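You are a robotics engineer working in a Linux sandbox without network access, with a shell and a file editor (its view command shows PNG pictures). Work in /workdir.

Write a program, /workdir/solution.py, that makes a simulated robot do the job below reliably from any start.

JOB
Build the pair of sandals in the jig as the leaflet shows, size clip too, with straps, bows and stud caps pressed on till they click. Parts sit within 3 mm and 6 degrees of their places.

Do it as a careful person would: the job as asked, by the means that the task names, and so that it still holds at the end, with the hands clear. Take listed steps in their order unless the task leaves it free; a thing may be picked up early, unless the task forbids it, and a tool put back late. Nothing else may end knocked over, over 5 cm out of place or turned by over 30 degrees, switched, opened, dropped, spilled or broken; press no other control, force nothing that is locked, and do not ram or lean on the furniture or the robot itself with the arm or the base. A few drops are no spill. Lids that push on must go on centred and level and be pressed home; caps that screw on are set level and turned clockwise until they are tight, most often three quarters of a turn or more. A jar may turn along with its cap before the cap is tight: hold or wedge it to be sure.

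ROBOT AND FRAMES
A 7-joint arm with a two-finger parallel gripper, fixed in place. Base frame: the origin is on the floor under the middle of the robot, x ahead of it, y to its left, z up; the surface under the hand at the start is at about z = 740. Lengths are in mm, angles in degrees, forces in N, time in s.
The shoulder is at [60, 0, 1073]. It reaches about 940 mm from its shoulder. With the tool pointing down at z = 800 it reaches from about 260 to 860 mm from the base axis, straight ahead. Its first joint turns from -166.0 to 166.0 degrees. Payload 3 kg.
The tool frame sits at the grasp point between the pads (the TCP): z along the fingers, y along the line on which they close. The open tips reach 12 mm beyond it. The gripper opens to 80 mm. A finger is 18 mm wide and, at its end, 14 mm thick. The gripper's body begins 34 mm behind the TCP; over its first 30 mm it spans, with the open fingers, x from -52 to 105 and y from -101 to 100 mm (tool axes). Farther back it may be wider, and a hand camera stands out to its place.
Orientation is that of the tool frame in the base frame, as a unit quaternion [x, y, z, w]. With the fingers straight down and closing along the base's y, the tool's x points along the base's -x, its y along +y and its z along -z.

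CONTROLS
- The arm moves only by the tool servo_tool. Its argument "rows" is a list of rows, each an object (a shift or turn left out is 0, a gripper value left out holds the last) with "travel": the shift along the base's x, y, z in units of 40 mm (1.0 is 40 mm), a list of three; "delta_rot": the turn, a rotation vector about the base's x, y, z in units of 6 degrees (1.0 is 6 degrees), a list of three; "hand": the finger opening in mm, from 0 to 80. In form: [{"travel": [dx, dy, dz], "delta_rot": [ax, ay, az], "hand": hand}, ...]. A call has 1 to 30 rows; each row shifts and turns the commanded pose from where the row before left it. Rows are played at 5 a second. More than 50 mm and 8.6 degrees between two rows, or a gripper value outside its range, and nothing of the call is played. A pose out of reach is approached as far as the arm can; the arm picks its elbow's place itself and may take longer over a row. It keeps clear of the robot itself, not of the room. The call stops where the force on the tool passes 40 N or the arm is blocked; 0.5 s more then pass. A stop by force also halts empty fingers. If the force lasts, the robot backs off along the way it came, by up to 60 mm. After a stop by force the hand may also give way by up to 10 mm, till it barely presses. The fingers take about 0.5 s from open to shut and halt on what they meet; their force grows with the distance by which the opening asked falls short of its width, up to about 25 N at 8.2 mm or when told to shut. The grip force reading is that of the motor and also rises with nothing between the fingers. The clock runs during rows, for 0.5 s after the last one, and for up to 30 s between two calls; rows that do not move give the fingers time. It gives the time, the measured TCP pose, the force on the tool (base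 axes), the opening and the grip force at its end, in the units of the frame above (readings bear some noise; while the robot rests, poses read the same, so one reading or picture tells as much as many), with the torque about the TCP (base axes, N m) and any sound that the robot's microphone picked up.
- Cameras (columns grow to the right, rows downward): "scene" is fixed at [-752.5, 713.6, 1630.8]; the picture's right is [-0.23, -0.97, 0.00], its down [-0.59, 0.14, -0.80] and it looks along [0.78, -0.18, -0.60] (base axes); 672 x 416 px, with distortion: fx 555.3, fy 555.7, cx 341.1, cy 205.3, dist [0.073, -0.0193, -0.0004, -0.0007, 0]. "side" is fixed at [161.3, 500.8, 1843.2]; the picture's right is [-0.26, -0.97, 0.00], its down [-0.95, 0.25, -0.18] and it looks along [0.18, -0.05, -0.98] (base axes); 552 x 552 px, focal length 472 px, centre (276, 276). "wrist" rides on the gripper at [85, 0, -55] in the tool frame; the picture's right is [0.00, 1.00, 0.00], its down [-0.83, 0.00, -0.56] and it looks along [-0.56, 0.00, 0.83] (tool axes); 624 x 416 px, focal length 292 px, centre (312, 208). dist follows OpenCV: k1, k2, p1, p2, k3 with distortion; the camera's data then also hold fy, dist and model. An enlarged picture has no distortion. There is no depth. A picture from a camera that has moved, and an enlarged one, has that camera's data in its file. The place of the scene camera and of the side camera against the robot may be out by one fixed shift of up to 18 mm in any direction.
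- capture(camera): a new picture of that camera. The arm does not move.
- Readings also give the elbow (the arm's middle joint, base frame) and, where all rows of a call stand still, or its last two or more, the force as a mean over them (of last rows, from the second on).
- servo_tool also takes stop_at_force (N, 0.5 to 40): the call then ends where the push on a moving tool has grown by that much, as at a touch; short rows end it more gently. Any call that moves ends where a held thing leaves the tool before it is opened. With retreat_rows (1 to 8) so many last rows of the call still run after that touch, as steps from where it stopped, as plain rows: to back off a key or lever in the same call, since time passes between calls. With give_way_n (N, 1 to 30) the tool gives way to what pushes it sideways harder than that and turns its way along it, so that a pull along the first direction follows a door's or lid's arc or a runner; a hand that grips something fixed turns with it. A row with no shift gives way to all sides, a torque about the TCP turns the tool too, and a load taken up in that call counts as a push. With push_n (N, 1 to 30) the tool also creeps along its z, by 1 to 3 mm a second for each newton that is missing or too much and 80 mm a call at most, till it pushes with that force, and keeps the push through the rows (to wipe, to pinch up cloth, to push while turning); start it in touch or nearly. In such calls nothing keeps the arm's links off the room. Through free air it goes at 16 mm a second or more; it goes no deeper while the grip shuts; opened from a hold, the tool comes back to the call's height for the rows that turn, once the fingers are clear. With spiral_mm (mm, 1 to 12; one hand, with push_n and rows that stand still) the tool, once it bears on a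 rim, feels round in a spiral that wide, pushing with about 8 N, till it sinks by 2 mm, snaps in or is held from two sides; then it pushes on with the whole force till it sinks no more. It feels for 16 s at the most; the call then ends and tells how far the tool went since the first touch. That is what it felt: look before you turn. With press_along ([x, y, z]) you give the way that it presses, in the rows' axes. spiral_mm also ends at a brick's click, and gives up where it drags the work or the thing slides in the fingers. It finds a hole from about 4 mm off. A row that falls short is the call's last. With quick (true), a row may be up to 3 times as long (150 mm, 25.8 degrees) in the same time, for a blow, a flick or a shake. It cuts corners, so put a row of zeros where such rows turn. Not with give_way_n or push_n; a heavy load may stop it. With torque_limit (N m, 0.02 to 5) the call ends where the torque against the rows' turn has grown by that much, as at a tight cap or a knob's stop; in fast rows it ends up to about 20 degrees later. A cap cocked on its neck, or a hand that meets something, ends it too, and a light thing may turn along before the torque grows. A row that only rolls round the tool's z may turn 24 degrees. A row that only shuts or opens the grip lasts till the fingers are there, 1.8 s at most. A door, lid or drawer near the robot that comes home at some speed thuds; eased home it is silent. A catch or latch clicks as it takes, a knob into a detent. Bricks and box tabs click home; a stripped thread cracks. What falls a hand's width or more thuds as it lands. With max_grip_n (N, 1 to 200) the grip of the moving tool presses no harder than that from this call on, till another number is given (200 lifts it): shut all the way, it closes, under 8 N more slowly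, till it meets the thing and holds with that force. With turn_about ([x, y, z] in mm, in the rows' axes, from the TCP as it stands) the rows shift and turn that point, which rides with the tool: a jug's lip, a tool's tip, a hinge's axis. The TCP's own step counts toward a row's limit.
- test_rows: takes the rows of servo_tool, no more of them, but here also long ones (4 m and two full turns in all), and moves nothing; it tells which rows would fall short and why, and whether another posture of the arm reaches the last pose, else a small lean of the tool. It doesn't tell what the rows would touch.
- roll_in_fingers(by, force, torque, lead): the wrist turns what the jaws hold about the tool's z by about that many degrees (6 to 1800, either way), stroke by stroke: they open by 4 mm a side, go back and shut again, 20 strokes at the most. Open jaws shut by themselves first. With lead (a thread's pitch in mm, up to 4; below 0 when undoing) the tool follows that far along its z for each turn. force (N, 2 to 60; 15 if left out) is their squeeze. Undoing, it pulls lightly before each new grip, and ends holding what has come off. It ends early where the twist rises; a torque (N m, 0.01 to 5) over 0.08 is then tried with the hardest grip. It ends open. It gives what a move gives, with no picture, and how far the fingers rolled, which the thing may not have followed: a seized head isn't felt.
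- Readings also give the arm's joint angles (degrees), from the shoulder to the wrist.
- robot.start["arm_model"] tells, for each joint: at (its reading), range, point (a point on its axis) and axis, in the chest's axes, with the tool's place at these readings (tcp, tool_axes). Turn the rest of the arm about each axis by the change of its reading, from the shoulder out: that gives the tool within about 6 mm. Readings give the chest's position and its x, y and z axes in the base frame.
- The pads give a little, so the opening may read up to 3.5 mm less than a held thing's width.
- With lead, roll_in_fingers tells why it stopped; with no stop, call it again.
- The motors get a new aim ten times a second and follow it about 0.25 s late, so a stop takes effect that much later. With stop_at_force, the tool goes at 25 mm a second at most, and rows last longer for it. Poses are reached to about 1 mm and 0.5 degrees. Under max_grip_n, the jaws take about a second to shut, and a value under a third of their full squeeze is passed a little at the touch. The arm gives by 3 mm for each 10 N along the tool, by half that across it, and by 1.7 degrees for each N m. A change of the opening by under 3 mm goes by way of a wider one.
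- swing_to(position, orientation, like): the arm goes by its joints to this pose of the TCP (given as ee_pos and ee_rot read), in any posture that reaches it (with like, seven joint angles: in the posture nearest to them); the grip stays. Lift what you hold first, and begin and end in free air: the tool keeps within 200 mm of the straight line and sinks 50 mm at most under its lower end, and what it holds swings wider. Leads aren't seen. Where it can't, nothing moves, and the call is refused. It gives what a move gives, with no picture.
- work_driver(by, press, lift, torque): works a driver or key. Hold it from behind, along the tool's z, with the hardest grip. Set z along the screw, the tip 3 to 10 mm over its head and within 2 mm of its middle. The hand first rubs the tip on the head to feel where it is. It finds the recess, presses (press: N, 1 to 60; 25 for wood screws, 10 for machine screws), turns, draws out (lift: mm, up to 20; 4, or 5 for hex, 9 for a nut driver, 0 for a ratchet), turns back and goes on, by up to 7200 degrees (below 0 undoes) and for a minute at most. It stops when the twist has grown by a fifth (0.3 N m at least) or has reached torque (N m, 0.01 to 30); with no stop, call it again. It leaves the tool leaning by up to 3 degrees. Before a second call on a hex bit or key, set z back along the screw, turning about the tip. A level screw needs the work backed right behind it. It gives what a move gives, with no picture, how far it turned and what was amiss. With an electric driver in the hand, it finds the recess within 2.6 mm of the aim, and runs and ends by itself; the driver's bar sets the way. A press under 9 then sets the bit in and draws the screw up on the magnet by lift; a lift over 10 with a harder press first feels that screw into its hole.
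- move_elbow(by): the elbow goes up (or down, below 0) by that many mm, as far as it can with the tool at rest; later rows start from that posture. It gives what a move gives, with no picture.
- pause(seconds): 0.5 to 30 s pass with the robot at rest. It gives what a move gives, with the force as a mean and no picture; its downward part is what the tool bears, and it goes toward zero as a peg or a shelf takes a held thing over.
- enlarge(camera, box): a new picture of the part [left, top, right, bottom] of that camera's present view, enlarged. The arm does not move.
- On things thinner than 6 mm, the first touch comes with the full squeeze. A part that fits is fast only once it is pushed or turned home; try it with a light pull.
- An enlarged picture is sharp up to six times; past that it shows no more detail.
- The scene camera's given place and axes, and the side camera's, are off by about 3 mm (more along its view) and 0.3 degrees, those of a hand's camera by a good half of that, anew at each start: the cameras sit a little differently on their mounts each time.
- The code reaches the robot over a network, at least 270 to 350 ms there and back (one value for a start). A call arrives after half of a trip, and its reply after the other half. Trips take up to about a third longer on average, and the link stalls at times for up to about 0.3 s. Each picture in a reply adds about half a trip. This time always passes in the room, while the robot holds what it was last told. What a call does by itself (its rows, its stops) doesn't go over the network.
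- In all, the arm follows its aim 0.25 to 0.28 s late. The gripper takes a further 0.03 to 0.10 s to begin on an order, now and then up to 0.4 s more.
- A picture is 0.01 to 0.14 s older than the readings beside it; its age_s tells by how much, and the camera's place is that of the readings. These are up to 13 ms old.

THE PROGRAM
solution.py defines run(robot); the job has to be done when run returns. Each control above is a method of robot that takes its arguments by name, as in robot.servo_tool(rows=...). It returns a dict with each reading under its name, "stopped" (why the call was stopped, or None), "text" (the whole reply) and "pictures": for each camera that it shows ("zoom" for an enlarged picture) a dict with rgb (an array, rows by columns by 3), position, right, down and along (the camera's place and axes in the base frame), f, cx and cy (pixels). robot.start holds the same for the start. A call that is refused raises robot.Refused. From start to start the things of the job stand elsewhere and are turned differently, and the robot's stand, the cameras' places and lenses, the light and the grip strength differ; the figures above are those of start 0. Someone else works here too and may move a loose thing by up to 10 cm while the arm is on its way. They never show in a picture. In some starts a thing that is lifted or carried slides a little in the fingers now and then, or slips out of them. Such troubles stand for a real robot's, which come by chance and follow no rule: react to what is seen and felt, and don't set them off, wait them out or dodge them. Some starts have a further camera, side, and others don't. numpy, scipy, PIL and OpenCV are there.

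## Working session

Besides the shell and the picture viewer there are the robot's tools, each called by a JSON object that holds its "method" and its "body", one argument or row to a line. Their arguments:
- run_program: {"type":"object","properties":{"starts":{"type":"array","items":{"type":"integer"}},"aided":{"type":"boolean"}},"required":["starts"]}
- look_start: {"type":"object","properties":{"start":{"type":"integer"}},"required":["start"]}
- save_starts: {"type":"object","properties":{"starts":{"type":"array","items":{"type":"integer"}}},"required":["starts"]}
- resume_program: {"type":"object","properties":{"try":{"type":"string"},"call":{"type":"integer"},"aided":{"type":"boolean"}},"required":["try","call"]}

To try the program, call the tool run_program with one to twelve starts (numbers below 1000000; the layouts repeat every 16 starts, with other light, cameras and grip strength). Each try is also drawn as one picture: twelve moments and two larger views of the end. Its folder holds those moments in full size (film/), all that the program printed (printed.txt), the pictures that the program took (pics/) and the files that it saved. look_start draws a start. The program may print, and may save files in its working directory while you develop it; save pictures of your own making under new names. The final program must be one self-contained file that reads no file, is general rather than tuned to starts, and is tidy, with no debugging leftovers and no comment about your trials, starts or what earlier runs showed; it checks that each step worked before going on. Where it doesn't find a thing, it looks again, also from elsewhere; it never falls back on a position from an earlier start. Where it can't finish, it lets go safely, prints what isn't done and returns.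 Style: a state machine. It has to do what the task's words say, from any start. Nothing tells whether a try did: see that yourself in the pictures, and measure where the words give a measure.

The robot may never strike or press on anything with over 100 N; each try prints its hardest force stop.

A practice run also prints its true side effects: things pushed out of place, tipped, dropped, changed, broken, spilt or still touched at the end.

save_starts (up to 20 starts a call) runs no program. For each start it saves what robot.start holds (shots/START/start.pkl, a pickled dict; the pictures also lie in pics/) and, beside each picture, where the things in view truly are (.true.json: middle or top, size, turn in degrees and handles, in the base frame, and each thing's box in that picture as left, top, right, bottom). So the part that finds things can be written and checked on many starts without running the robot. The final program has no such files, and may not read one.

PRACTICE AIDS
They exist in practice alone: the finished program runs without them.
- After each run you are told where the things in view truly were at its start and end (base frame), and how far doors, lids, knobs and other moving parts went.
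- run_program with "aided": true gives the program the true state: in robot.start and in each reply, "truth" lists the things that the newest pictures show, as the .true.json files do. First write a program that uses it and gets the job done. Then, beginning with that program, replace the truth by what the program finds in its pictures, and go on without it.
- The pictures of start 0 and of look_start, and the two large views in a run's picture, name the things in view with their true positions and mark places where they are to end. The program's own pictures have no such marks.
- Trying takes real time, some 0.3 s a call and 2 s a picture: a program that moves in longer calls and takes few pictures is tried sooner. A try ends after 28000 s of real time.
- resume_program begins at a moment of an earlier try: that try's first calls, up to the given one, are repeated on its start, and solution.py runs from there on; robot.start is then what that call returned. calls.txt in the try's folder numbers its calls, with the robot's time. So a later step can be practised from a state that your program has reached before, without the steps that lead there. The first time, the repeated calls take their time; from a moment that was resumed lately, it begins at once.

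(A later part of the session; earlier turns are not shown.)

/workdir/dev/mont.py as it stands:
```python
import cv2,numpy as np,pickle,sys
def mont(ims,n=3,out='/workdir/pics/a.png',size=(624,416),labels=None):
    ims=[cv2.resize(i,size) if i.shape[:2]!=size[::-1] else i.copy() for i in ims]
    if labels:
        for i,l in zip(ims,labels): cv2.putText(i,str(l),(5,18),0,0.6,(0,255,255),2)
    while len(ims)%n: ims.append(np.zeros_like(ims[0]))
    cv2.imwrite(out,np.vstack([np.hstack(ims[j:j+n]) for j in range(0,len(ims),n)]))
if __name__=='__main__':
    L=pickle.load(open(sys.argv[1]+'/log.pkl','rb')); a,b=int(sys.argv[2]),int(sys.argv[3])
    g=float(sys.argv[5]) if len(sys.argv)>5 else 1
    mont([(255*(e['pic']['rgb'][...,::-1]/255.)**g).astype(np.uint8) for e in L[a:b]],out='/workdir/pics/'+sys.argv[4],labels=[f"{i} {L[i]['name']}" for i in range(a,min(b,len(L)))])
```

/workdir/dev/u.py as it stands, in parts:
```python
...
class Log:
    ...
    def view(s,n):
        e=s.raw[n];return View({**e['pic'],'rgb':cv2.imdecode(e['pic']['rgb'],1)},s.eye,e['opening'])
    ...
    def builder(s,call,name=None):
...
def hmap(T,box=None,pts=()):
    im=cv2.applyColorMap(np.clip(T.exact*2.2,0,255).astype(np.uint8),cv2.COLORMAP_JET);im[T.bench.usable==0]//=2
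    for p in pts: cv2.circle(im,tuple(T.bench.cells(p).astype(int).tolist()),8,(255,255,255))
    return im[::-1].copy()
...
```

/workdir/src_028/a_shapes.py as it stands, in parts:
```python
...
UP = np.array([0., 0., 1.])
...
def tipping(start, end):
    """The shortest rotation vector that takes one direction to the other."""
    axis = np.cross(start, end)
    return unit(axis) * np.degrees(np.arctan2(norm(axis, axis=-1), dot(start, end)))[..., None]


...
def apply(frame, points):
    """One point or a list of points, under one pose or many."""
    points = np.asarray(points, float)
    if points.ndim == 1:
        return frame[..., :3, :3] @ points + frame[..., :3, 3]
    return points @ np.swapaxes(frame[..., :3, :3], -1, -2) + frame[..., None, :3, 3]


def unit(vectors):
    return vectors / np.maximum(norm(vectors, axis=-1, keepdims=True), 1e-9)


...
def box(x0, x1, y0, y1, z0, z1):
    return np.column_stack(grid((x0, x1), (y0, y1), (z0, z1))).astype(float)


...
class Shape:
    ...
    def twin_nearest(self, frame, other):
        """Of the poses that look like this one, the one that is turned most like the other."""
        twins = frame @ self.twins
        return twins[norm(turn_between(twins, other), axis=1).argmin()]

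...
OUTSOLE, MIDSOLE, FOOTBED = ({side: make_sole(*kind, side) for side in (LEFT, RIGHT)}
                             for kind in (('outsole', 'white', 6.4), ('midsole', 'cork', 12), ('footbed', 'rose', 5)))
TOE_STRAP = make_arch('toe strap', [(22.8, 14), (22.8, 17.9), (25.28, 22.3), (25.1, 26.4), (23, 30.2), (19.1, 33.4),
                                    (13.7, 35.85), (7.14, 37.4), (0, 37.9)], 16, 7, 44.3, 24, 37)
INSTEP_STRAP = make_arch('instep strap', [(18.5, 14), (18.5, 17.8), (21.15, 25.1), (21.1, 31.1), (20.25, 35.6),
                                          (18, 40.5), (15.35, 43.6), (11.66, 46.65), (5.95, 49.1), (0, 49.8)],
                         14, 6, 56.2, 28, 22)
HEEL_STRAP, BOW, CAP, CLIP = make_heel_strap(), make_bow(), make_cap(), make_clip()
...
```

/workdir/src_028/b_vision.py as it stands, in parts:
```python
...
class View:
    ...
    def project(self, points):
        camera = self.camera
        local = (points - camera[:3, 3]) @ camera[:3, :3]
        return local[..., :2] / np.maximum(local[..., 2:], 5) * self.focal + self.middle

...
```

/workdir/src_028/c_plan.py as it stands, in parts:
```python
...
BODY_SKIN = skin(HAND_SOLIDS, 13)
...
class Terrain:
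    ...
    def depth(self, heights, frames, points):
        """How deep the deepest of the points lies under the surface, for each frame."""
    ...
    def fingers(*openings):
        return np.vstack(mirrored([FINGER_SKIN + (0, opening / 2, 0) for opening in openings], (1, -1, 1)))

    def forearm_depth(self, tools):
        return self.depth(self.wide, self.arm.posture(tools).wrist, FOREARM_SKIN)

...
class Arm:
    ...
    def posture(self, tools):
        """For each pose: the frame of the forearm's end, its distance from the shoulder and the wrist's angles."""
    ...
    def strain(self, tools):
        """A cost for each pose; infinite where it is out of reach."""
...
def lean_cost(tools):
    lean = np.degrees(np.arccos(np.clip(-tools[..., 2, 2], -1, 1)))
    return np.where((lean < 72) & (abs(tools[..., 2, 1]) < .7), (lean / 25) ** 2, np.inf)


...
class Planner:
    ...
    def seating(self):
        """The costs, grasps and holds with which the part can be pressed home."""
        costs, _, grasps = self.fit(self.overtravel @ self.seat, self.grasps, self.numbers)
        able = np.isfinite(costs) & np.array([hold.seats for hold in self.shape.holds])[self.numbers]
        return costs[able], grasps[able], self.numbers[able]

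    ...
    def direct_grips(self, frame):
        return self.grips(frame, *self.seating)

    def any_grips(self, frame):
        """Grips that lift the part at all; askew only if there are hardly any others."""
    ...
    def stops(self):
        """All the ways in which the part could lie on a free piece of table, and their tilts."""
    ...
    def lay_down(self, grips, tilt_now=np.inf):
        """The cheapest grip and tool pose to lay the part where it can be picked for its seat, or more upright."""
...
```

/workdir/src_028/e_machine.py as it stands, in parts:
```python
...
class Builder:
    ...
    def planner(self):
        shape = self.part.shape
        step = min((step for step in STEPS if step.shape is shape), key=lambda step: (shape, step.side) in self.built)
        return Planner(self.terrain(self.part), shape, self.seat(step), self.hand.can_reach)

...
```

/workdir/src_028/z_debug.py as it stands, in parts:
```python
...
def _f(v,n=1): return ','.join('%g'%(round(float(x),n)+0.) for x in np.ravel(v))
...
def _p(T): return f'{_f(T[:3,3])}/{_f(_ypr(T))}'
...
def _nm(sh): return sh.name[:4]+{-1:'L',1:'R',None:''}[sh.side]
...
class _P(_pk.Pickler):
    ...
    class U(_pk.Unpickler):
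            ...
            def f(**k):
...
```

View /workdir/pics/a.png

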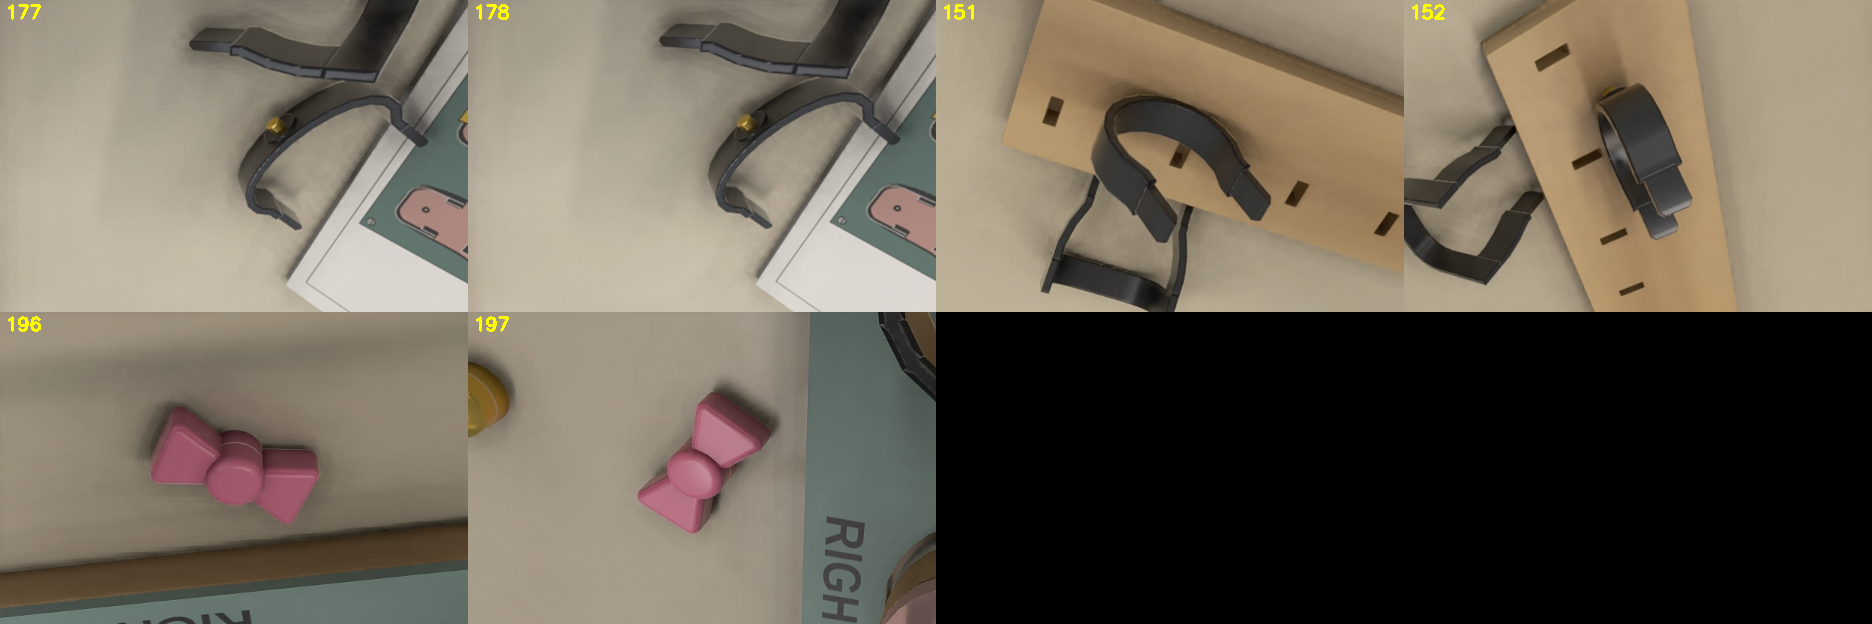

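```bash
cd /workdir/dev; python3 -c "import mujoco" 2>&1 | tail -1; cat > t_ng.py <<'E'
from u import *
ims=[]
for a in sys.argv[1:]:
    r,c=a.split(':'); L=Log(r); b=L.builder(int(c),'PICK'); P=b.planner(); p=b.part
    G=P.any_grips(p.frame); print(a,_nm(p.shape),_p(b.bench.to_jig@p.frame),'any',len(G),'direct',len(P.direct_grips(p.frame)),'seating',len(P.seating[0]),'stops',len(P.stops()[0]),'lay',P.lay_down(G[::len(G)//50+1])[0])
    im=hmap(P.terrain,pts=[p.middle]); ims.append(im[90:400,100:600])
mont(ims,min(3,len(ims)),size=(625,388))
E
python3 t_ng.py 028_start53:754 028_start50:517 028_start52:363
```

```text
028_start53:754 bow 28.7,-123.2,0.1/-30.4,-0.1,0 any 0 direct 0 seating 232 stops 324 lay inf
028_start50:517 toe  236,219.3,15.6/161.4,77.4,168.3 any 0 direct 0 seating 454 stops 216 lay inf
028_start52:363 footL 309.1,-62.3,15.7/0.8,0,-14.9 any 0 direct 0 seating 136 stops 19 lay inf
```

View /workdir/pics/a.png

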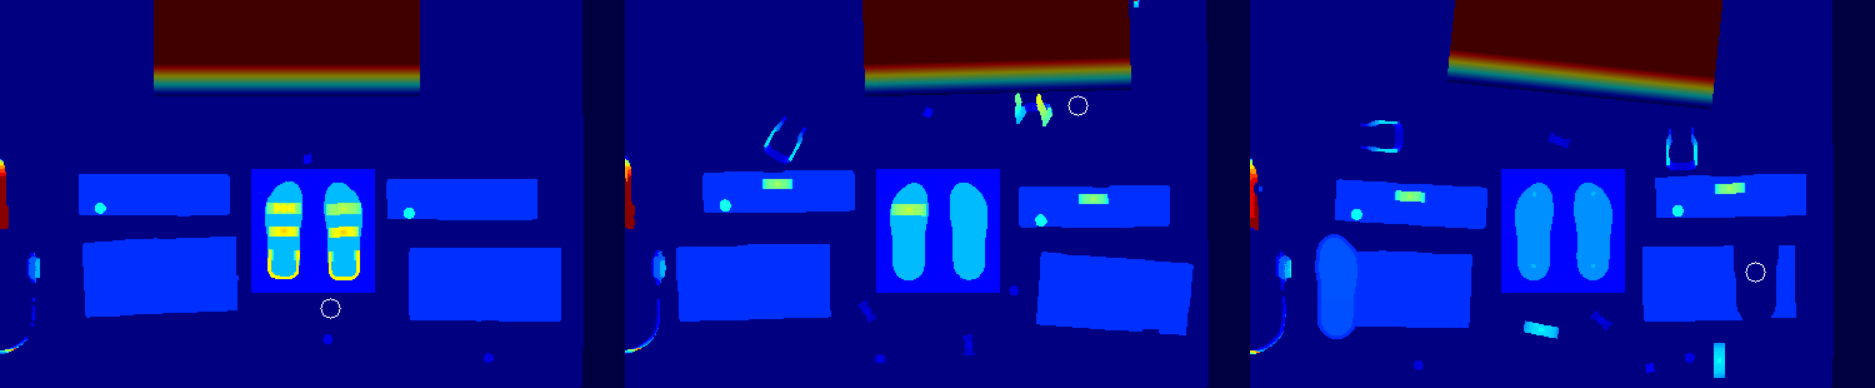

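```bash
cd /workdir/dev; cat > t_ng2.py <<'E'
from u import *
r,c=sys.argv[1].split(':'); L=Log(r); b=L.builder(int(c),'PICK'); P=b.planner(); p=b.part; T=P.terrain
tools=(p.frame@p.shape.twins)[:,None]@P.grasps
for n,h in enumerate(p.shape.holds):
    t=tools[:,P.numbers==n].reshape(-1,4,4); t=t[np.isfinite(lean_cost(t))]
    if not len(t): continue
    st=P.arm.strain(t); f=T.depth(T.tight,t,T.fingers(h.width+7,h.opening+1))+h.gap; bo=T.depth(T.roomy,t,BODY_SKIN)+4; fo=T.forearm_depth(t)+4
    k=np.argsort(np.maximum.reduce([f,bo,fo])+100*np.isinf(st))[0]
    print(h,'strain',st[k].round(1),'fing',f[k].round(1),'body',bo[k].round(1),'fore',fo[k].round(1),'z',b.bench.to_jig[:3,:3]@t[k][:3,2],'x',b.bench.to_jig[:3,:3]@t[k][:3,0])
E
python3 t_ng2.py 028_start53:754 | cut -c1-230;  python3 t_ng2.py 028_start50:517 | cut -c1-230
```

```text
Hold(spin=90, point=(0, 0, 5.5), width=31.6, cost=0.0, seats=True, skew=0.0, gap=1.3) strain 3.6 fing 16.7 body 33.3 fore -148.3 z [-0. -0. -1.] x [ 0.51  0.86 -0.  ]
Hold(spin=0, point=(0, 0, 5.5), width=11.7, cost=4, seats=True, skew=0.0, gap=1.3) strain 2.9 fing 17.4 body 32.8 fore -117.4 z [-0.37  0.21 -0.91] x [ 0.78 -0.46 -0.42]
Hold(spin=65, point=(0, 0, 5.5), width=33.7, cost=8, seats=False, skew=0.0, gap=1.3) strain 3.2 fing 19.0 body 33.6 fore -148.6 z [-0. -0. -1.] x [ 0.82  0.57 -0.  ]
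Hold(spin=115, point=(0, 0, 5.5), width=33.7, cost=8, seats=False, skew=0.0, gap=1.3) strain 2.4 fing 4.1 body 21.4 fore -148.3 z [-0. -0. -1.] x [-0.09 -1.    0.  ]
Hold(spin=45, point=(0, 0, 5.5), width=31.6, cost=8, seats=False, skew=0.0, gap=1.3) strain 3.2 fing 19.0 body 33.6 fore -148.4 z [-0. -0. -1.] x [ 0.97  0.25 -0.  ]
Hold(spin=135, point=(0, 0, 5.5), width=31.6, cost=8, seats=False, skew=0.0, gap=1.3) strain 2.5 fing 4.1 body 21.4 fore -148.3 z [-0. -0. -1.] x [ 0.25 -0.97  0.  ]
Hold(spin=90, point=(0, 0, 24), width=53.56, cost=0.0, seats=True, skew=0.0, gap=1.3) strain inf fing 32.8 body 32.9 fore -56.0 z [ 0.15  0.35 -0.92] x [-0.48 -0.79 -0.38]
```

```bash
cd /workdir/dev; cat >> t_ng2.py <<'E'
if len(sys.argv)>2:
    n=int(sys.argv[2]); h=p.shape.holds[n]; t=tools[0,P.numbers==n][::3]; t=t[np.isfinite(lean_cost(t))][::2]
    st=P.arm.strain(t); f=T.depth(T.tight,t,T.fingers(h.width+7,h.opening+1))+h.gap; bo=T.depth(T.roomy,t,BODY_SKIN)+4; fo=T.forearm_depth(t)+4
    for k in range(len(t)): print('strain',st[k].round(1),'fing',f[k].round(1),'body',bo[k].round(1),'z',b.bench.to_jig[:3,:3]@t[k][:3,2],'x',b.bench.to_jig[:3,:3]@t[k][:3,0],_f([x[k] for x in P.arm.posture(t)[1:]],0))
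    print(P.arm.roll_range)
E
python3 t_ng2.py 028_start53:754 3 | tail -n +7| cut -c1-230
```

```text
strain inf fing 6.3 body 81.3 z [ 0.09  0.94 -0.34] x [-0.03 -0.34 -0.94] 422,-93,4,-2
strain inf fing 6.9 body 66.3 z [ 0.08  0.86 -0.5 ] x [-0.05 -0.5  -0.87] 392,-81,4,-1
strain inf fing 7.2 body 49.2 z [ 0.07  0.76 -0.64] x [-0.06 -0.64 -0.77] 369,-68,4,-1
strain inf fing 7.3 body 30.6 z [ 0.06  0.64 -0.77] x [-0.07 -0.76 -0.64] 356,-52,4,-1
strain inf fing 7.0 body 11.0 z [ 0.05  0.5  -0.87] x [-0.08 -0.86 -0.5 ] 353,-36,4,-1
strain inf fing 6.3 body -9.0 z [ 0.03  0.34 -0.94] x [-0.09 -0.94 -0.34] 362,-19,4,0
strain inf fing 5.3 body 13.2 z [ 0.01  0.17 -0.99] x [-0.09 -0.98 -0.17] 397,-2,41,30
strain 2.2 fing 4.1 body 21.5 z [-0. -0. -1.] x [-0.09 -1.    0.  ] 409,13,0,-3
strain 0.0 fing 5.3 body 31.2 z [-0.02 -0.17 -0.98] x [-0.09 -0.98  0.17] 442,29,1,-2
strain 0.0 fing 6.3 body 42.0 z [-0.03 -0.34 -0.94] x [-0.09 -0.94  0.34] 480,43,1,-2
strain 0.0 fing 7.0 body 50.6 z [-0.05 -0.5  -0.87] x [-0.08 -0.86  0.5 ] 519,58,1,-1
strain 0.0 fing 7.3 body 62.0 z [-0.06 -0.64 -0.77] x [-0.07 -0.76  0.64] 559,72,1,-1
strain 0.0 fing 7.2 body 73.7 z [-0.07 -0.76 -0.64] x [-0.06 -0.64  0.77] 598,85,1,-1
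strain 0.0 fing 11.2 body 86.9 z [-0.08 -0.86 -0.5 ] x [-0.05 -0.5   0.87] 635,99,2,-1
strain 0.0 fing 13.8 body 100.1 z [-0.09 -0.94 -0.34] x [-0.03 -0.34  0.94] 670,114,2,-1
strain 2.5 fing 11.8 body 147.1 z [-0.09 -0.9  -0.42] x [ 0.04  0.42 -0.91] 653,106,2,179
strain 2.5 fing 8.0 body 123.0 z [-0.08 -0.82 -0.57] x [ 0.05  0.57 -0.82] 617,92,2,179
strain 2.5 fing 7.3 body 112.9 z [-0.07 -0.7  -0.71] x [ 0.07  0.7  -0.71] 578,78,1,179
strain 2.5 fing 7.2 body 95.7 z [-0.06 -0.57 -0.82] x [ 0.08  0.81 -0.57] 539,65,1,179
strain 2.5 fing 6.7 body 79.5 z [-0.04 -0.42 -0.91] x [ 0.08  0.9  -0.42] 499,51,1,179
strain 2.5 fing 5.9 body 55.5 z [-0.03 -0.26 -0.97] x [ 0.09  0.96 -0.26] 461,36,1,178
strain 2.7 fing 4.7 body 35.2 z [-0.01 -0.09 -1.  ] x [ 0.09  0.99 -0.09] 425,21,0,178
strain inf fing 4.7 body 19.4 z [ 0.01  0.09 -1.  ] x [0.09 0.99 0.09] 394,5,3,175
strain inf fing 5.9 body 8.9 z [ 0.02  0.26 -0.97] x [0.09 0.96 0.26] 371,-11,6,-178
strain inf fing 6.7 body 0.1 z [ 0.04  0.42 -0.91] x [0.09 0.9  0.42] 356,-28,4,180
strain inf fing 7.2 body -5.0 z [ 0.05  0.57 -0.82] x [0.08 0.82 0.57] 353,-44,3,179
strain inf fing 7.3 body -0.2 z [ 0.07  0.7  -0.71] x [0.07 0.7  0.71] 361,-60,4,179
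strain inf fing 7.1 body 12.3 z [ 0.08  0.81 -0.57] x [0.06 0.57 0.82] 379,-74,4,179
strain inf fing 6.5 body 29.8 z [ 0.08  0.9  -0.42] x [0.04 0.42 0.91] 406,-87,4,178
[-209.  119.]
```

```bash
cd /workdir/dev; cat > t_rack.py <<'E'
from u import *
ims=[]
def wire(v,solids):
    im=(255*(v.rgb[...,::-1]/255)**.8).astype(np.uint8).copy()
    for s in solids:
        uv=v.project(s)
        for i in range(8):
            for j in (1,2,4):
                if not i&j: cv2.line(im,tuple(np.round(uv[i]*16).astype(int).tolist()),tuple(np.round(uv[i|j]*16).astype(int).tolist()),(255,0,0),1,cv2.LINE_AA,4)
    return im
for r,vs in (('028_start48',(93,94)),('028_start52',(116,117))):
    L=Log(r); b=L.builder(50,'LOCATE'); S=[]
    for p in b.loose:
        if p.shape.side:
            h=55 if p.shape.name=='midsole' else 35
            S+=[apply(p.frame,x) for x in (box(-h,h,-62.7,57.3,-20,-13),box(-13,13,-47.7,42.3,-13,0))]
        if p.shape is INSTEP_STRAP: S+=[apply(p.shape.twin_nearest(p.frame,b.bench.jig),box(-120,120,-43,19,-6,10))]
    ims+=[wire(L.view(n),S) for n in vs]
mont(ims,2,size=(780,520))
E
python3 t_rack.py
```

```text
(no output)
```

View /workdir/pics/a.png

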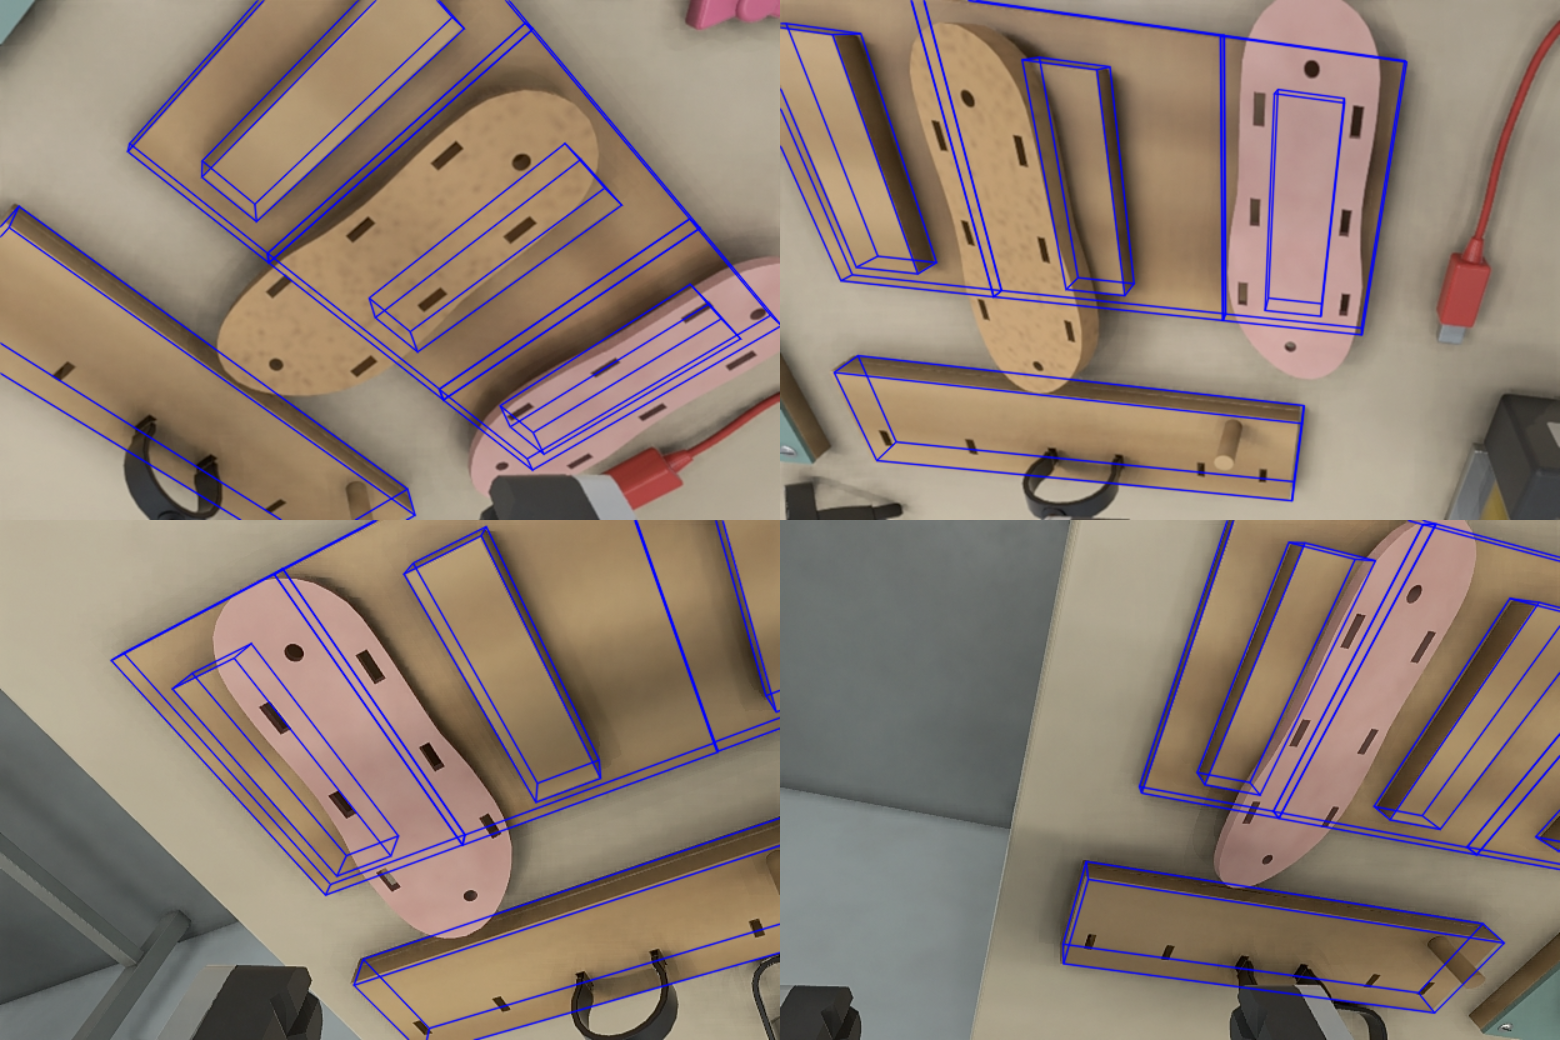

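```bash
cd /workdir/dev; cat > t_rest.py <<'E'
from u import *
for sh in (OUTSOLE[-1],MIDSOLE[-1],TOE_STRAP,INSTEP_STRAP,HEEL_STRAP,BOW,CAP,CLIP):
    V=np.array([ConvexHull(s).volume for s in sh.solids]); c=V@np.array([s.mean(0) for s in sh.solids])/V.sum()
    P=sh.corners[ConvexHull(sh.corners).vertices]-c
    rng=np.random.default_rng(0); U=unit(rng.normal(size=(1500,3))); h=lambda U:-(U@P.T).min(-1)
    for it in range(700):
        W=unit(U+rng.normal(size=U.shape)*(.08 if it<500 else .01)); b=h(W)<h(U); U[b]=W[b]
    if len(sh.twins)==2: U[:,:2]=abs(U[:,:2])
    elif len(sh.twins)>2: U=np.c_[0*U[:,0],norm(U[:,:2],axis=1),U[:,2]]
    elif not sh.side: U[:,0]=abs(U[:,0])
    o=[]
    while len(U):
        n=((U@U.T)>.98).sum(1); u=U[n.argmax()]; k=U@u>.98; o.append(f'{k.sum()/15:.0f}% h{h(u):.0f} {_f(tipping(u,UP)[:2],0)}'); U=U[~k]
    print(sh.name,' | '.join(o[:8]))
E
python3 t_rest.py
```

```text
outsole 47% h3 0,0 | 28% h17 0,149 | 21% h19 0,-148 | 2% h27 6,90 | 2% h29 6,-90 | 0% h20 0,-174
midsole 44% h6 -170,-59 | 44% h6 0,0 | 6% h27 6,90 | 5% h29 6,-90
toe strap 85% h8 90,0 | 14% h16 0,-152 | 2% h27 0,0
instep strap 81% h7 90,0 | 19% h20 0,-142 | 1% h33 0,0
heel strap 33% h16 49,0 | 25% h24 5,-81 | 23% h16 -180,-2 | 18% h21 -90,0
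bow 42% h5 135,-119 | 32% h6 0,0 | 22% h8 90,0 | 4% h16 0,-90
stud cap 86% h3 180,0 | 14% h8 0,0
size clip 39% h6 90,0 | 36% h6 0,-90 | 15% h7 0,0 | 10% h8 20,-179
```

```bash
cd /workdir && wc -l src/*.py && cat src/a_shapes.py
```

```text
   392 src/a_shapes.py
   446 src/b_vision.py
   454 src/c_plan.py
   207 src/d_hand.py
   512 src/e_machine.py
   135 src/z_debug.py
  2146 total
"""Builds the pair of sandals in the jig, in the leaflet's order.

The hand camera finds the jig, is calibrated on it and then finds the parts by
fitting their outlines. Each part is gripped in a way that suits both where it
lies and where it goes (or is laid down and gripped anew), measured in the
fingers, pressed home under a force guard and checked by ear and by eye.

Lengths are in mm, angles in degrees, forces in N. Poses are 4 x 4 matrices.
"""
from collections import namedtuple
from dataclasses import dataclass
from enum import Enum, auto
from functools import cached_property
from typing import NamedTuple

import cv2
import numpy as np
from numpy.linalg import inv, norm
from scipy import ndimage
from scipy.spatial import ConvexHull
from scipy.spatial.transform import Rotation

# ---------------------------------------------------------------- poses

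UP = np.array([0., 0., 1.])
LEFT, RIGHT = -1, 1


def pose(position=(0, 0, 0), rotation=np.eye(3)):
    position, rotation = np.asarray(position, float), np.asarray(rotation, float)
    out = np.zeros(np.broadcast_shapes(position.shape[:-1], rotation.shape[:-2]) + (4, 4))
    out[..., :3, :3], out[..., :3, 3], out[..., 3, 3] = rotation, position, 1
    return out


def shift(x=0., y=0., z=0.):
    return pose(np.stack(np.broadcast_arrays(x, y, z), -1))


def turn(x=0., y=0., z=0.):
    """The pose, or poses, of a rotation vector."""
    vector = np.stack(np.broadcast_arrays(x, y, z), -1).astype(float)
    matrix = Rotation.from_rotvec(vector.reshape(-1, 3), degrees=True).as_matrix()
    return pose(rotation=matrix.reshape(vector.shape + (3,)))


def turn_between(start, end):
    """The rotation vector, in base axes, that takes one pose to the other."""
    return Rotation.from_matrix(end[..., :3, :3] @ np.swapaxes(start[..., :3, :3], -1, -2)).as_rotvec(degrees=True)


def tipping(start, end):
    """The shortest rotation vector that takes one direction to the other."""
    axis = np.cross(start, end)
    return unit(axis) * np.degrees(np.arctan2(norm(axis, axis=-1), dot(start, end)))[..., None]


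def about(point, rotation):
    return pose(point) @ rotation @ pose(-np.asarray(point))


def apply(frame, points):
    """One point or a list of points, under one pose or many."""
    points = np.asarray(points, float)
    if points.ndim == 1:
        return frame[..., :3, :3] @ points + frame[..., :3, 3]
    return points @ np.swapaxes(frame[..., :3, :3], -1, -2) + frame[..., None, :3, 3]


def unit(vectors):
    return vectors / np.maximum(norm(vectors, axis=-1, keepdims=True), 1e-9)


def dot(a, b):
    return (a * b).sum(-1)


def wrap(angle, low=-180.):
    return (angle - low) % 360 + low


def grid(*axes):
    """All combinations of the given values, one flat array for each axis."""
    return [g.ravel() for g in np.meshgrid(*axes, indexing='ij')]


def spread_out(points, count):
    """So many of the points, as far from each other as can be."""
    gap = norm(points - points.mean(0), axis=1)
    chosen = []
    for _ in range(min(count, len(points))):
        chosen.append(points[gap.argmax()])
        gap = np.minimum(gap if len(chosen) > 1 else np.inf, norm(points - chosen[-1], axis=1))
    return np.array(chosen)


DOWN = turn(y=180)

# ---------------------------------------------------------------- shapes
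# A shape is a union of convex solids, each given by its corners. Its origin is at
# its foot as built in, with x across the sandal and y toward the toe.

SOLE_ROWS = np.array([  # y, least x, greatest x of the left sole
    (-79.9, -2.8, 2.8), (-79.2, -5.8, 5.8), (-77.8, -9.5, 9.5), (-75.7, -13.3, 13.3), (-73, -16.5, 16.5),
    (-70, -19, 19), (-66, -21.4, 21.4), (-61, -23.3, 23.3), (-56, -24.4, 24.4), (-45, -25.1, 25.1),
    (-32, -25.3, 25), (-21, -25.2, 24.7), (-12, -25.6, 24.7), (-5, -26.8, 25), (4, -28.2, 26.2),
    (14, -29.1, 28), (23, -29.4, 29.6), (30, -29.1, 29.8), (37, -27.9, 29.8), (44, -26, 29.6),
    (51, -22.7, 28.8), (57, -18.8, 27.6), (62, -14.5, 25.8), (66, -10.4, 23.5), (69.5, -6.1, 20.6),
    (72, -2.1, 17.6), (73.7, 1.9, 14.3), (74.5, 4.8, 11.5)])
SLOTS = {'toe': (22.8, 32.5), 'instep': (18.5, -4.5), 'heel': (18., -42.5)}
PIN_Y = 57.5
JIG_HALF, JIG_TOP = 98.05, 15.
POCKET = {side: shift(48 * side, 2.5, 12) for side in (LEFT, RIGHT)}
BAND = 3.


def box(x0, x1, y0, y1, z0, z1):
    return np.column_stack(grid((x0, x1), (y0, y1), (z0, z1))).astype(float)


def circle(radius, x=0., y=0., corners=20):
    angle = np.arange(corners) * 2 * np.pi / corners
    return np.c_[x + radius * np.cos(angle), y + radius * np.sin(angle)]


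def oblong(half_x, half_y, x=0., y=0.):
    return np.array([(-1, -1), (1, -1), (1, 1), (-1, 1)]) * (half_x, half_y) + (x, y)


def prism(polygon, *levels, axis=2):
    return np.vstack([np.insert(np.asarray(polygon, float), axis, level, axis=1) for level in levels])


def lathe(profile, y=0.):
    return np.vstack([prism(circle(radius, 0, y), z) for radius, z in profile])


def mirrored(solids, by=(-1, 1, 1)):
    return solids + [solid * by for solid in solids]


def ribbon(path, low, high, axis):
    """A band along a flat path, one solid for each stretch."""
    path = np.array(path, float)
    side = unit(np.diff(path, axis=0))[:, ::-1] * (1, -1) * BAND / 2
    following = np.r_[side[1:], side[-1:]]
    return [prism([a - n, a + n, b - n, b + n, b - m, b + m], low, high, axis=axis)
            for a, b, n, m in zip(path, path[1:], side, following)]


def tab(x):
    return np.r_[prism(oblong(1.5, 5, x), 1.8, 14), prism(oblong(.63, 3.8, x), 0)]


def skin(solids, spacing):
    """Points all over the surface of the solids, their corners among them."""
    points = [np.vstack(solids)]
    for solid in solids:
        for a, b, c in solid[ConvexHull(solid).simplices]:
            s, t = grid(*(np.linspace(0, 1, int(2 * norm(end - a) / spacing) + 2) for end in (b, c)))
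            points.append((a + np.outer(s, b - a) + np.outer(t, c - a))[s + t <= 1])
    points = np.vstack(points)
    return points[np.unique(np.round(points / spacing), axis=0, return_index=True)[1]]


def sole_outline(side, rows=SOLE_ROWS):
    """Counter-clockwise outline of a sole, or of a stretch of it."""
    outline = np.r_[rows[:, [2, 0]], rows[::-1, [1, 0]]]
    return outline if side == LEFT else outline[::-1] * (-1, 1)


class Hold(NamedTuple):
    """Where the pads may pinch a shape."""
    spin: float  # 90 to close along the shape's x, 0 along its y
    point: tuple
    width: float
    cost: float = 0.
    seats: bool = True  # whether it is firm enough to press the part home
    skew: float = 0.  # how far askew they may come onto a thin wall, which then swings round between them
    gap: float = 1.3  # how far the fingertips stay off what is under them

    @property
    def opening(self):
        return self.width + 10 + self.skew / 2


class Shape:
    """The model of one kind of thing: its look, its ways to rest and its places to be held."""

    def __init__(self, name, colour, solids, pits=(), rims=(), brinks=(), socket=False, holds=(), rests=(), spins=(0,),
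                 side=None, shoulders=0.):
        self.name, self.colour, self.solids, self.holds, self.side = name, colour, solids, holds, side
        self.shoulders = shoulders  # how far apart the fingertips are to press on it from above
        self.rests = np.array([np.eye(4), *rests])
        self.twins = turn(z=np.array(spins))
        self.corners = np.vstack(solids)
        self.centre = (self.corners.min(0) + self.corners.max(0)) / 2
        self.radius = norm(self.corners - self.centre, axis=1).max()
        self.small = self.radius < 25
        inner = np.vstack([s + np.clip(.6 * (s.mean(0) - s), -1.5, 1.5) for s in solids])
        self.probes = [(colour, spread_out(inner, 36))]
        if pits:
            self.probes.append(('pit', np.repeat([pit.mean(0) for pit in pits], 4, axis=0)))
        self.creases = self.creases_of([] if rims else solids)
        self.rims = self.rims_of([prism(circle(2.8)[::-1], 0)] if socket else pits or rims)
        self.rim_colour, self.rim_face = colour if rims else 'pit', -UP if socket else UP
        self.brinks = self.rims_of(brinks)
        self.skin = skin(solids, max(3., self.radius / 12))

    @cached_property
    def planes(self):
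        return [np.unique(ConvexHull(solid).equations.round(6), axis=0) for solid in self.solids]

    @cached_property
    def fine_skin(self):
        """Points close together, just under the surface."""
        return skin([solid + .06 * (solid.mean(0) - solid) for solid in self.solids], self.radius / 9)

    @staticmethod
    def creases_of(solids):
        """Both ends and both face normals of each edge."""
        creases = [np.zeros((0, 4, 3))]
        for solid in solids:
            hull = ConvexHull(solid)
            normal = hull.equations[:, :3]
            for k in range(3):
                other = hull.neighbors[:, k]
                real = (other > np.arange(len(other))) & (dot(normal, normal[other]) < .99999)
                ends = solid[np.delete(hull.simplices, k, axis=1)]
                creases.append(np.concatenate([ends, normal[:, None], normal[other, None]], 1)[real])
        return np.concatenate(creases)

    @staticmethod
    def rims_of(loops):
        """Both ends and the outward direction of each edge of flat loops that have the face on their left."""
        rims = [np.zeros((0, 3, 3))]
        for loop in loops:
            end = np.roll(loop, -1, axis=0)
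            rims.append(np.stack([loop, end, np.cross(unit(end - loop), UP)], 1))
        return np.concatenate(rims)

    def middle(self, frame):
        return apply(frame, self.centre)

    def bottom(self, frame):
        return apply(frame, self.corners)[..., 2].min(-1)

    def placed(self, frame):
        return [apply(frame, solid) for solid in self.solids]

    def levelled(self, frame):
        """The pose of a sole without a slight list to one side, which the fingers need not follow."""
        listing = tipping(frame[:3, 0], unit(frame[:3, 0] * (1, 1, 0)))
        return about(frame[:3, 3], turn(*listing)) @ frame if self.side and norm(listing) < 9 else frame

    def twin_nearest(self, frame, other):
        """Of the poses that look like this one, the one that is turned most like the other."""
        twins = frame @ self.twins
        return twins[norm(turn_between(twins, other), axis=1).argmin()]

    def apart(self, frame, other):
        """Distance and angle between two poses of the shape."""
        if len(self.twins) > 2:
            angle = norm(tipping(frame[:3, 2], other[:3, 2]))
        else:
            angle = norm(turn_between(self.twin_nearest(frame, other), other))
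        return norm(self.middle(frame) - self.middle(other)), angle


def make_sole(name, colour, thickness, side):
    cuts = [0, 10, 11, 12, 13, 14, 15, 16, len(SOLE_ROWS) - 1]
    solids = [prism(sole_outline(side, SOLE_ROWS[a:b + 1]), 0, thickness) for a, b in zip(cuts, cuts[1:])]
    pits = []
    if name == 'outsole':
        solids += [lathe([(2.5, thickness), (2.5, 22.7), (1.7, 23.5)], y) for y in (-PIN_Y, PIN_Y)]
    else:
        pits = [oblong(2, 5.5, sign * x, y) for x, y in SLOTS.values() for sign in (-1, 1)]
        pits += [circle(2.9, 0, y, 12) for y in (-PIN_Y, PIN_Y)]
    holds = [Hold(90, (x * side, y, min(np.ceil(thickness) - 1.5, 8)), width, cost, seats, gap=.6)
             for x, y, width, cost, seats in ((.3, -20, 50, 0, True), (0, -40, 50.2, 6, True), (-.2, 24, 59, 6, False))]
    return Shape(name, colour, solids, [prism(pit[::-1], thickness) for pit in pits],
                 brinks=[prism(sole_outline(side), thickness)], holds=holds, side=side)


def make_arch(name, path, width, boss, stud_top, waist, shoulders):
    top = path[-1][1]
    solids = mirrored([tab(path[0][0])] + ribbon(path, -width / 2, width / 2, axis=1))
    solids.append(lathe([(boss, top), (boss, stud_top - 4.1)]))
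    solids.append(lathe([(2.5, stud_top - 4.1), (2.5, stud_top - .8), (1.7, stud_top)]))
    across = 2 * max(x for x, _ in path) + BAND
    holds = [Hold(90, (0, 0, waist), across), Hold(0, (0, 0, top), width, 1)]
    holds += [Hold(0, (sign * path[-4][0], 0, path[-4][1]), width, 6) for sign in (-1, 1)]
    return Shape(name, 'black', solids, holds=holds, rests=[turn(x=88)], spins=(0, 180), shoulders=shoulders)


def make_heel_strap():
    leg = ribbon([(18, 14), (18, 16.9), (21, 24.9), (22.5, 33), (22.5, 39)], -7, 7, axis=1)
    band = ribbon([(22.5, 7), (22.5, -23.4), (21.1, -28.8), (16.5, -33.8), (10.7, -36), (0, -36)], 39, 50.8, axis=2)
    holds = [Hold(90, (0, -1, 43), 48), Hold(90, (0, -14, 45), 48, 3)]
    holds += [Hold(90, (x, -1, 43), BAND, 8, False, 30) for x in (-22.5, 22.5)]
    shape = Shape('heel strap', 'black', mirrored([tab(18)] + leg + band), holds=holds, shoulders=34)
    shape.rests = np.array([turn(x=49.06), turn(x=180), turn(x=-90), turn(y=90), turn(y=-90)])
    return shape


def make_bow():
    outer = np.array([(4, 3.7), (14.2, 7.5), (15.3, 7.05), (15.8, 6)])
    inner = np.array([(4, 2.9), (14.2, 6.7), (15, 6)])
    wing = np.vstack(mirrored([prism(outer, 1.1, 7.9), prism(inner, .3, 8.7)], (1, -1, 1)))
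    knot = lathe([(5.84, 0), (5.84, 9.34), (5.42, 10.32), (4.44, 10.74)])
    holds = [Hold(90, (0, 0, 5.5), 31.6), Hold(0, (0, 0, 5.5), 11.7, 4)]
    holds += [Hold(spin, (0, 0, 5.5), width, 8, False) for spin, width in ((65, 33.7), (115, 33.7), (45, 31.6), (135, 31.6))]
    return Shape('bow', 'magenta', mirrored([wing]) + [knot], socket=True, holds=holds,
                 rests=[turn(x=90), turn(x=180)], spins=(0, 180))


def make_cap():
    dome = lathe([(7, 0), (7, 8.2), (6, 9.25), (4.5, 10.4), (2.3, 11.3)])
    return Shape('stud cap', 'gold', [dome], socket=True, holds=[Hold(90, (0, 0, 5.5), 14)],
                 rests=[turn(x=90), turn(x=180)], spins=range(0, 360, 20))


def make_clip():
    leg = np.r_[box(-6, 6, 2.08, 5.5, 1.2, 10.4), box(-6, 6, 2.88, 5.5, 0, 0)]
    back = np.r_[box(-6, 6, -5.5, 5.5, 10.4, 13.4), box(-5.3, 5.3, -4.8, 4.8, 14.1, 14.1)]
    holds = [Hold(0, (0, 0, 8), 11), Hold(90, (0, 0, 8), 12, 2)]
    holds += [Hold(spin, (0, 0, 8), 16, 8, False) for spin in (47, 133)]
    return Shape('size clip', 'gold', mirrored([leg], (1, -1, 1)) + [back], holds=holds,
                 rests=[turn(x=90), turn(y=90), turn(x=180)], spins=(0, 180))


def make_jig():
    rims = [prism(oblong(JIG_HALF, JIG_HALF), JIG_TOP)]
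    for side, pocket in POCKET.items():
        outline = sole_outline(side)
        outward = unit(np.roll(outline, -1, 0) - np.roll(outline, 1, 0))[:, ::-1] * (1, -1)
        rims.append(prism((outline + .8 * outward + pocket[:2, 3])[::-1], JIG_TOP))
    return Shape('jig', 'teal', [prism(oblong(JIG_HALF, JIG_HALF), 0, JIG_TOP)], rims=rims)


JIG = make_jig()
OUTSOLE, MIDSOLE, FOOTBED = ({side: make_sole(*kind, side) for side in (LEFT, RIGHT)}
                             for kind in (('outsole', 'white', 6.4), ('midsole', 'cork', 12), ('footbed', 'rose', 5)))
TOE_STRAP = make_arch('toe strap', [(22.8, 14), (22.8, 17.9), (25.28, 22.3), (25.1, 26.4), (23, 30.2), (19.1, 33.4),
                                    (13.7, 35.85), (7.14, 37.4), (0, 37.9)], 16, 7, 44.3, 24, 37)
INSTEP_STRAP = make_arch('instep strap', [(18.5, 14), (18.5, 17.8), (21.15, 25.1), (21.1, 31.1), (20.25, 35.6),
                                          (18, 40.5), (15.35, 43.6), (11.66, 46.65), (5.95, 49.1), (0, 49.8)],
                         14, 6, 56.2, 28, 22)
HEEL_STRAP, BOW, CAP, CLIP = make_heel_strap(), make_bow(), make_cap(), make_clip()

Step = namedtuple('Step', 'shape side host seat depth clicks')
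Step.__doc__ = 'A part, the part that takes it, its seat in that part and how deep it goes in.'


def leaflet_steps():
    def pair(make):
        return [make(side) for side in (LEFT, RIGHT)]

    def strap(shape, slot):
        return pair(lambda s: Step(shape, s, FOOTBED[s], shift(0, SLOTS[slot][1], -9), 14, True))

    return (pair(lambda s: Step(OUTSOLE[s], s, JIG, POCKET[s], 3, False))
            + pair(lambda s: Step(MIDSOLE[s], s, OUTSOLE[s], shift(z=7), 16.5, False))
            + pair(lambda s: Step(FOOTBED[s], s, MIDSOLE[s], shift(z=12), 4.5, False))
            + strap(TOE_STRAP, 'toe') + strap(INSTEP_STRAP, 'instep') + strap(HEEL_STRAP, 'heel')
            + pair(lambda s: Step(BOW, s, TOE_STRAP, shift(z=40.2), 4.2, True))
            + pair(lambda s: Step(CAP, s, INSTEP_STRAP, shift(z=52.2), 4.2, True))
            + [Step(CLIP, LEFT, HEEL_STRAP, shift(0, -36, 40.4), 10.4, False)])


STEPS = leaflet_steps()
FAMILIES = [list(OUTSOLE.values()), list(MIDSOLE.values()), list(FOOTBED.values()),
            [TOE_STRAP, INSTEP_STRAP, HEEL_STRAP], [BOW], [CAP, CLIP]]


def family_of(shape):
    """The shapes that this one may be mistaken for."""
    return next(family for family in FAMILIES if shape in family)


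def finger_solids(opening):
    """Both fingers in the tool frame."""
    pad = np.r_[box(-9, 9, 0, 14.5, -6, 10), box(-8, 8, 0, 13, 12.3, 12.3)]
    shank = np.r_[box(-9.5, 9.5, 6, 16, -6, -6), box(-11, 11, 4, 27, -36, -36)]
    return mirrored([pad + (0, opening / 2, 0), shank + (0, opening / 2, 0)], (1, -1, 1))


HAND_SOLIDS = [np.r_[box(-20, 20, -101, 101, -34, -34), box(-32, 32, -103, 103, -95, -95)],
               box(-52, -31, -25, 25, -100, -46), box(70, 105, -16, 16, -78, -42), box(25, 90, -14, 14, -100, -70),
               box(-45, 45, -103, 103, -150, -95), box(-55, 55, -55, 55, -265, -150)]
FOREARM_SOLIDS = [prism(circle(58), -130, 130, axis=1), prism(circle(65), -260, 0, axis=0)]  # x runs to the wrist
```

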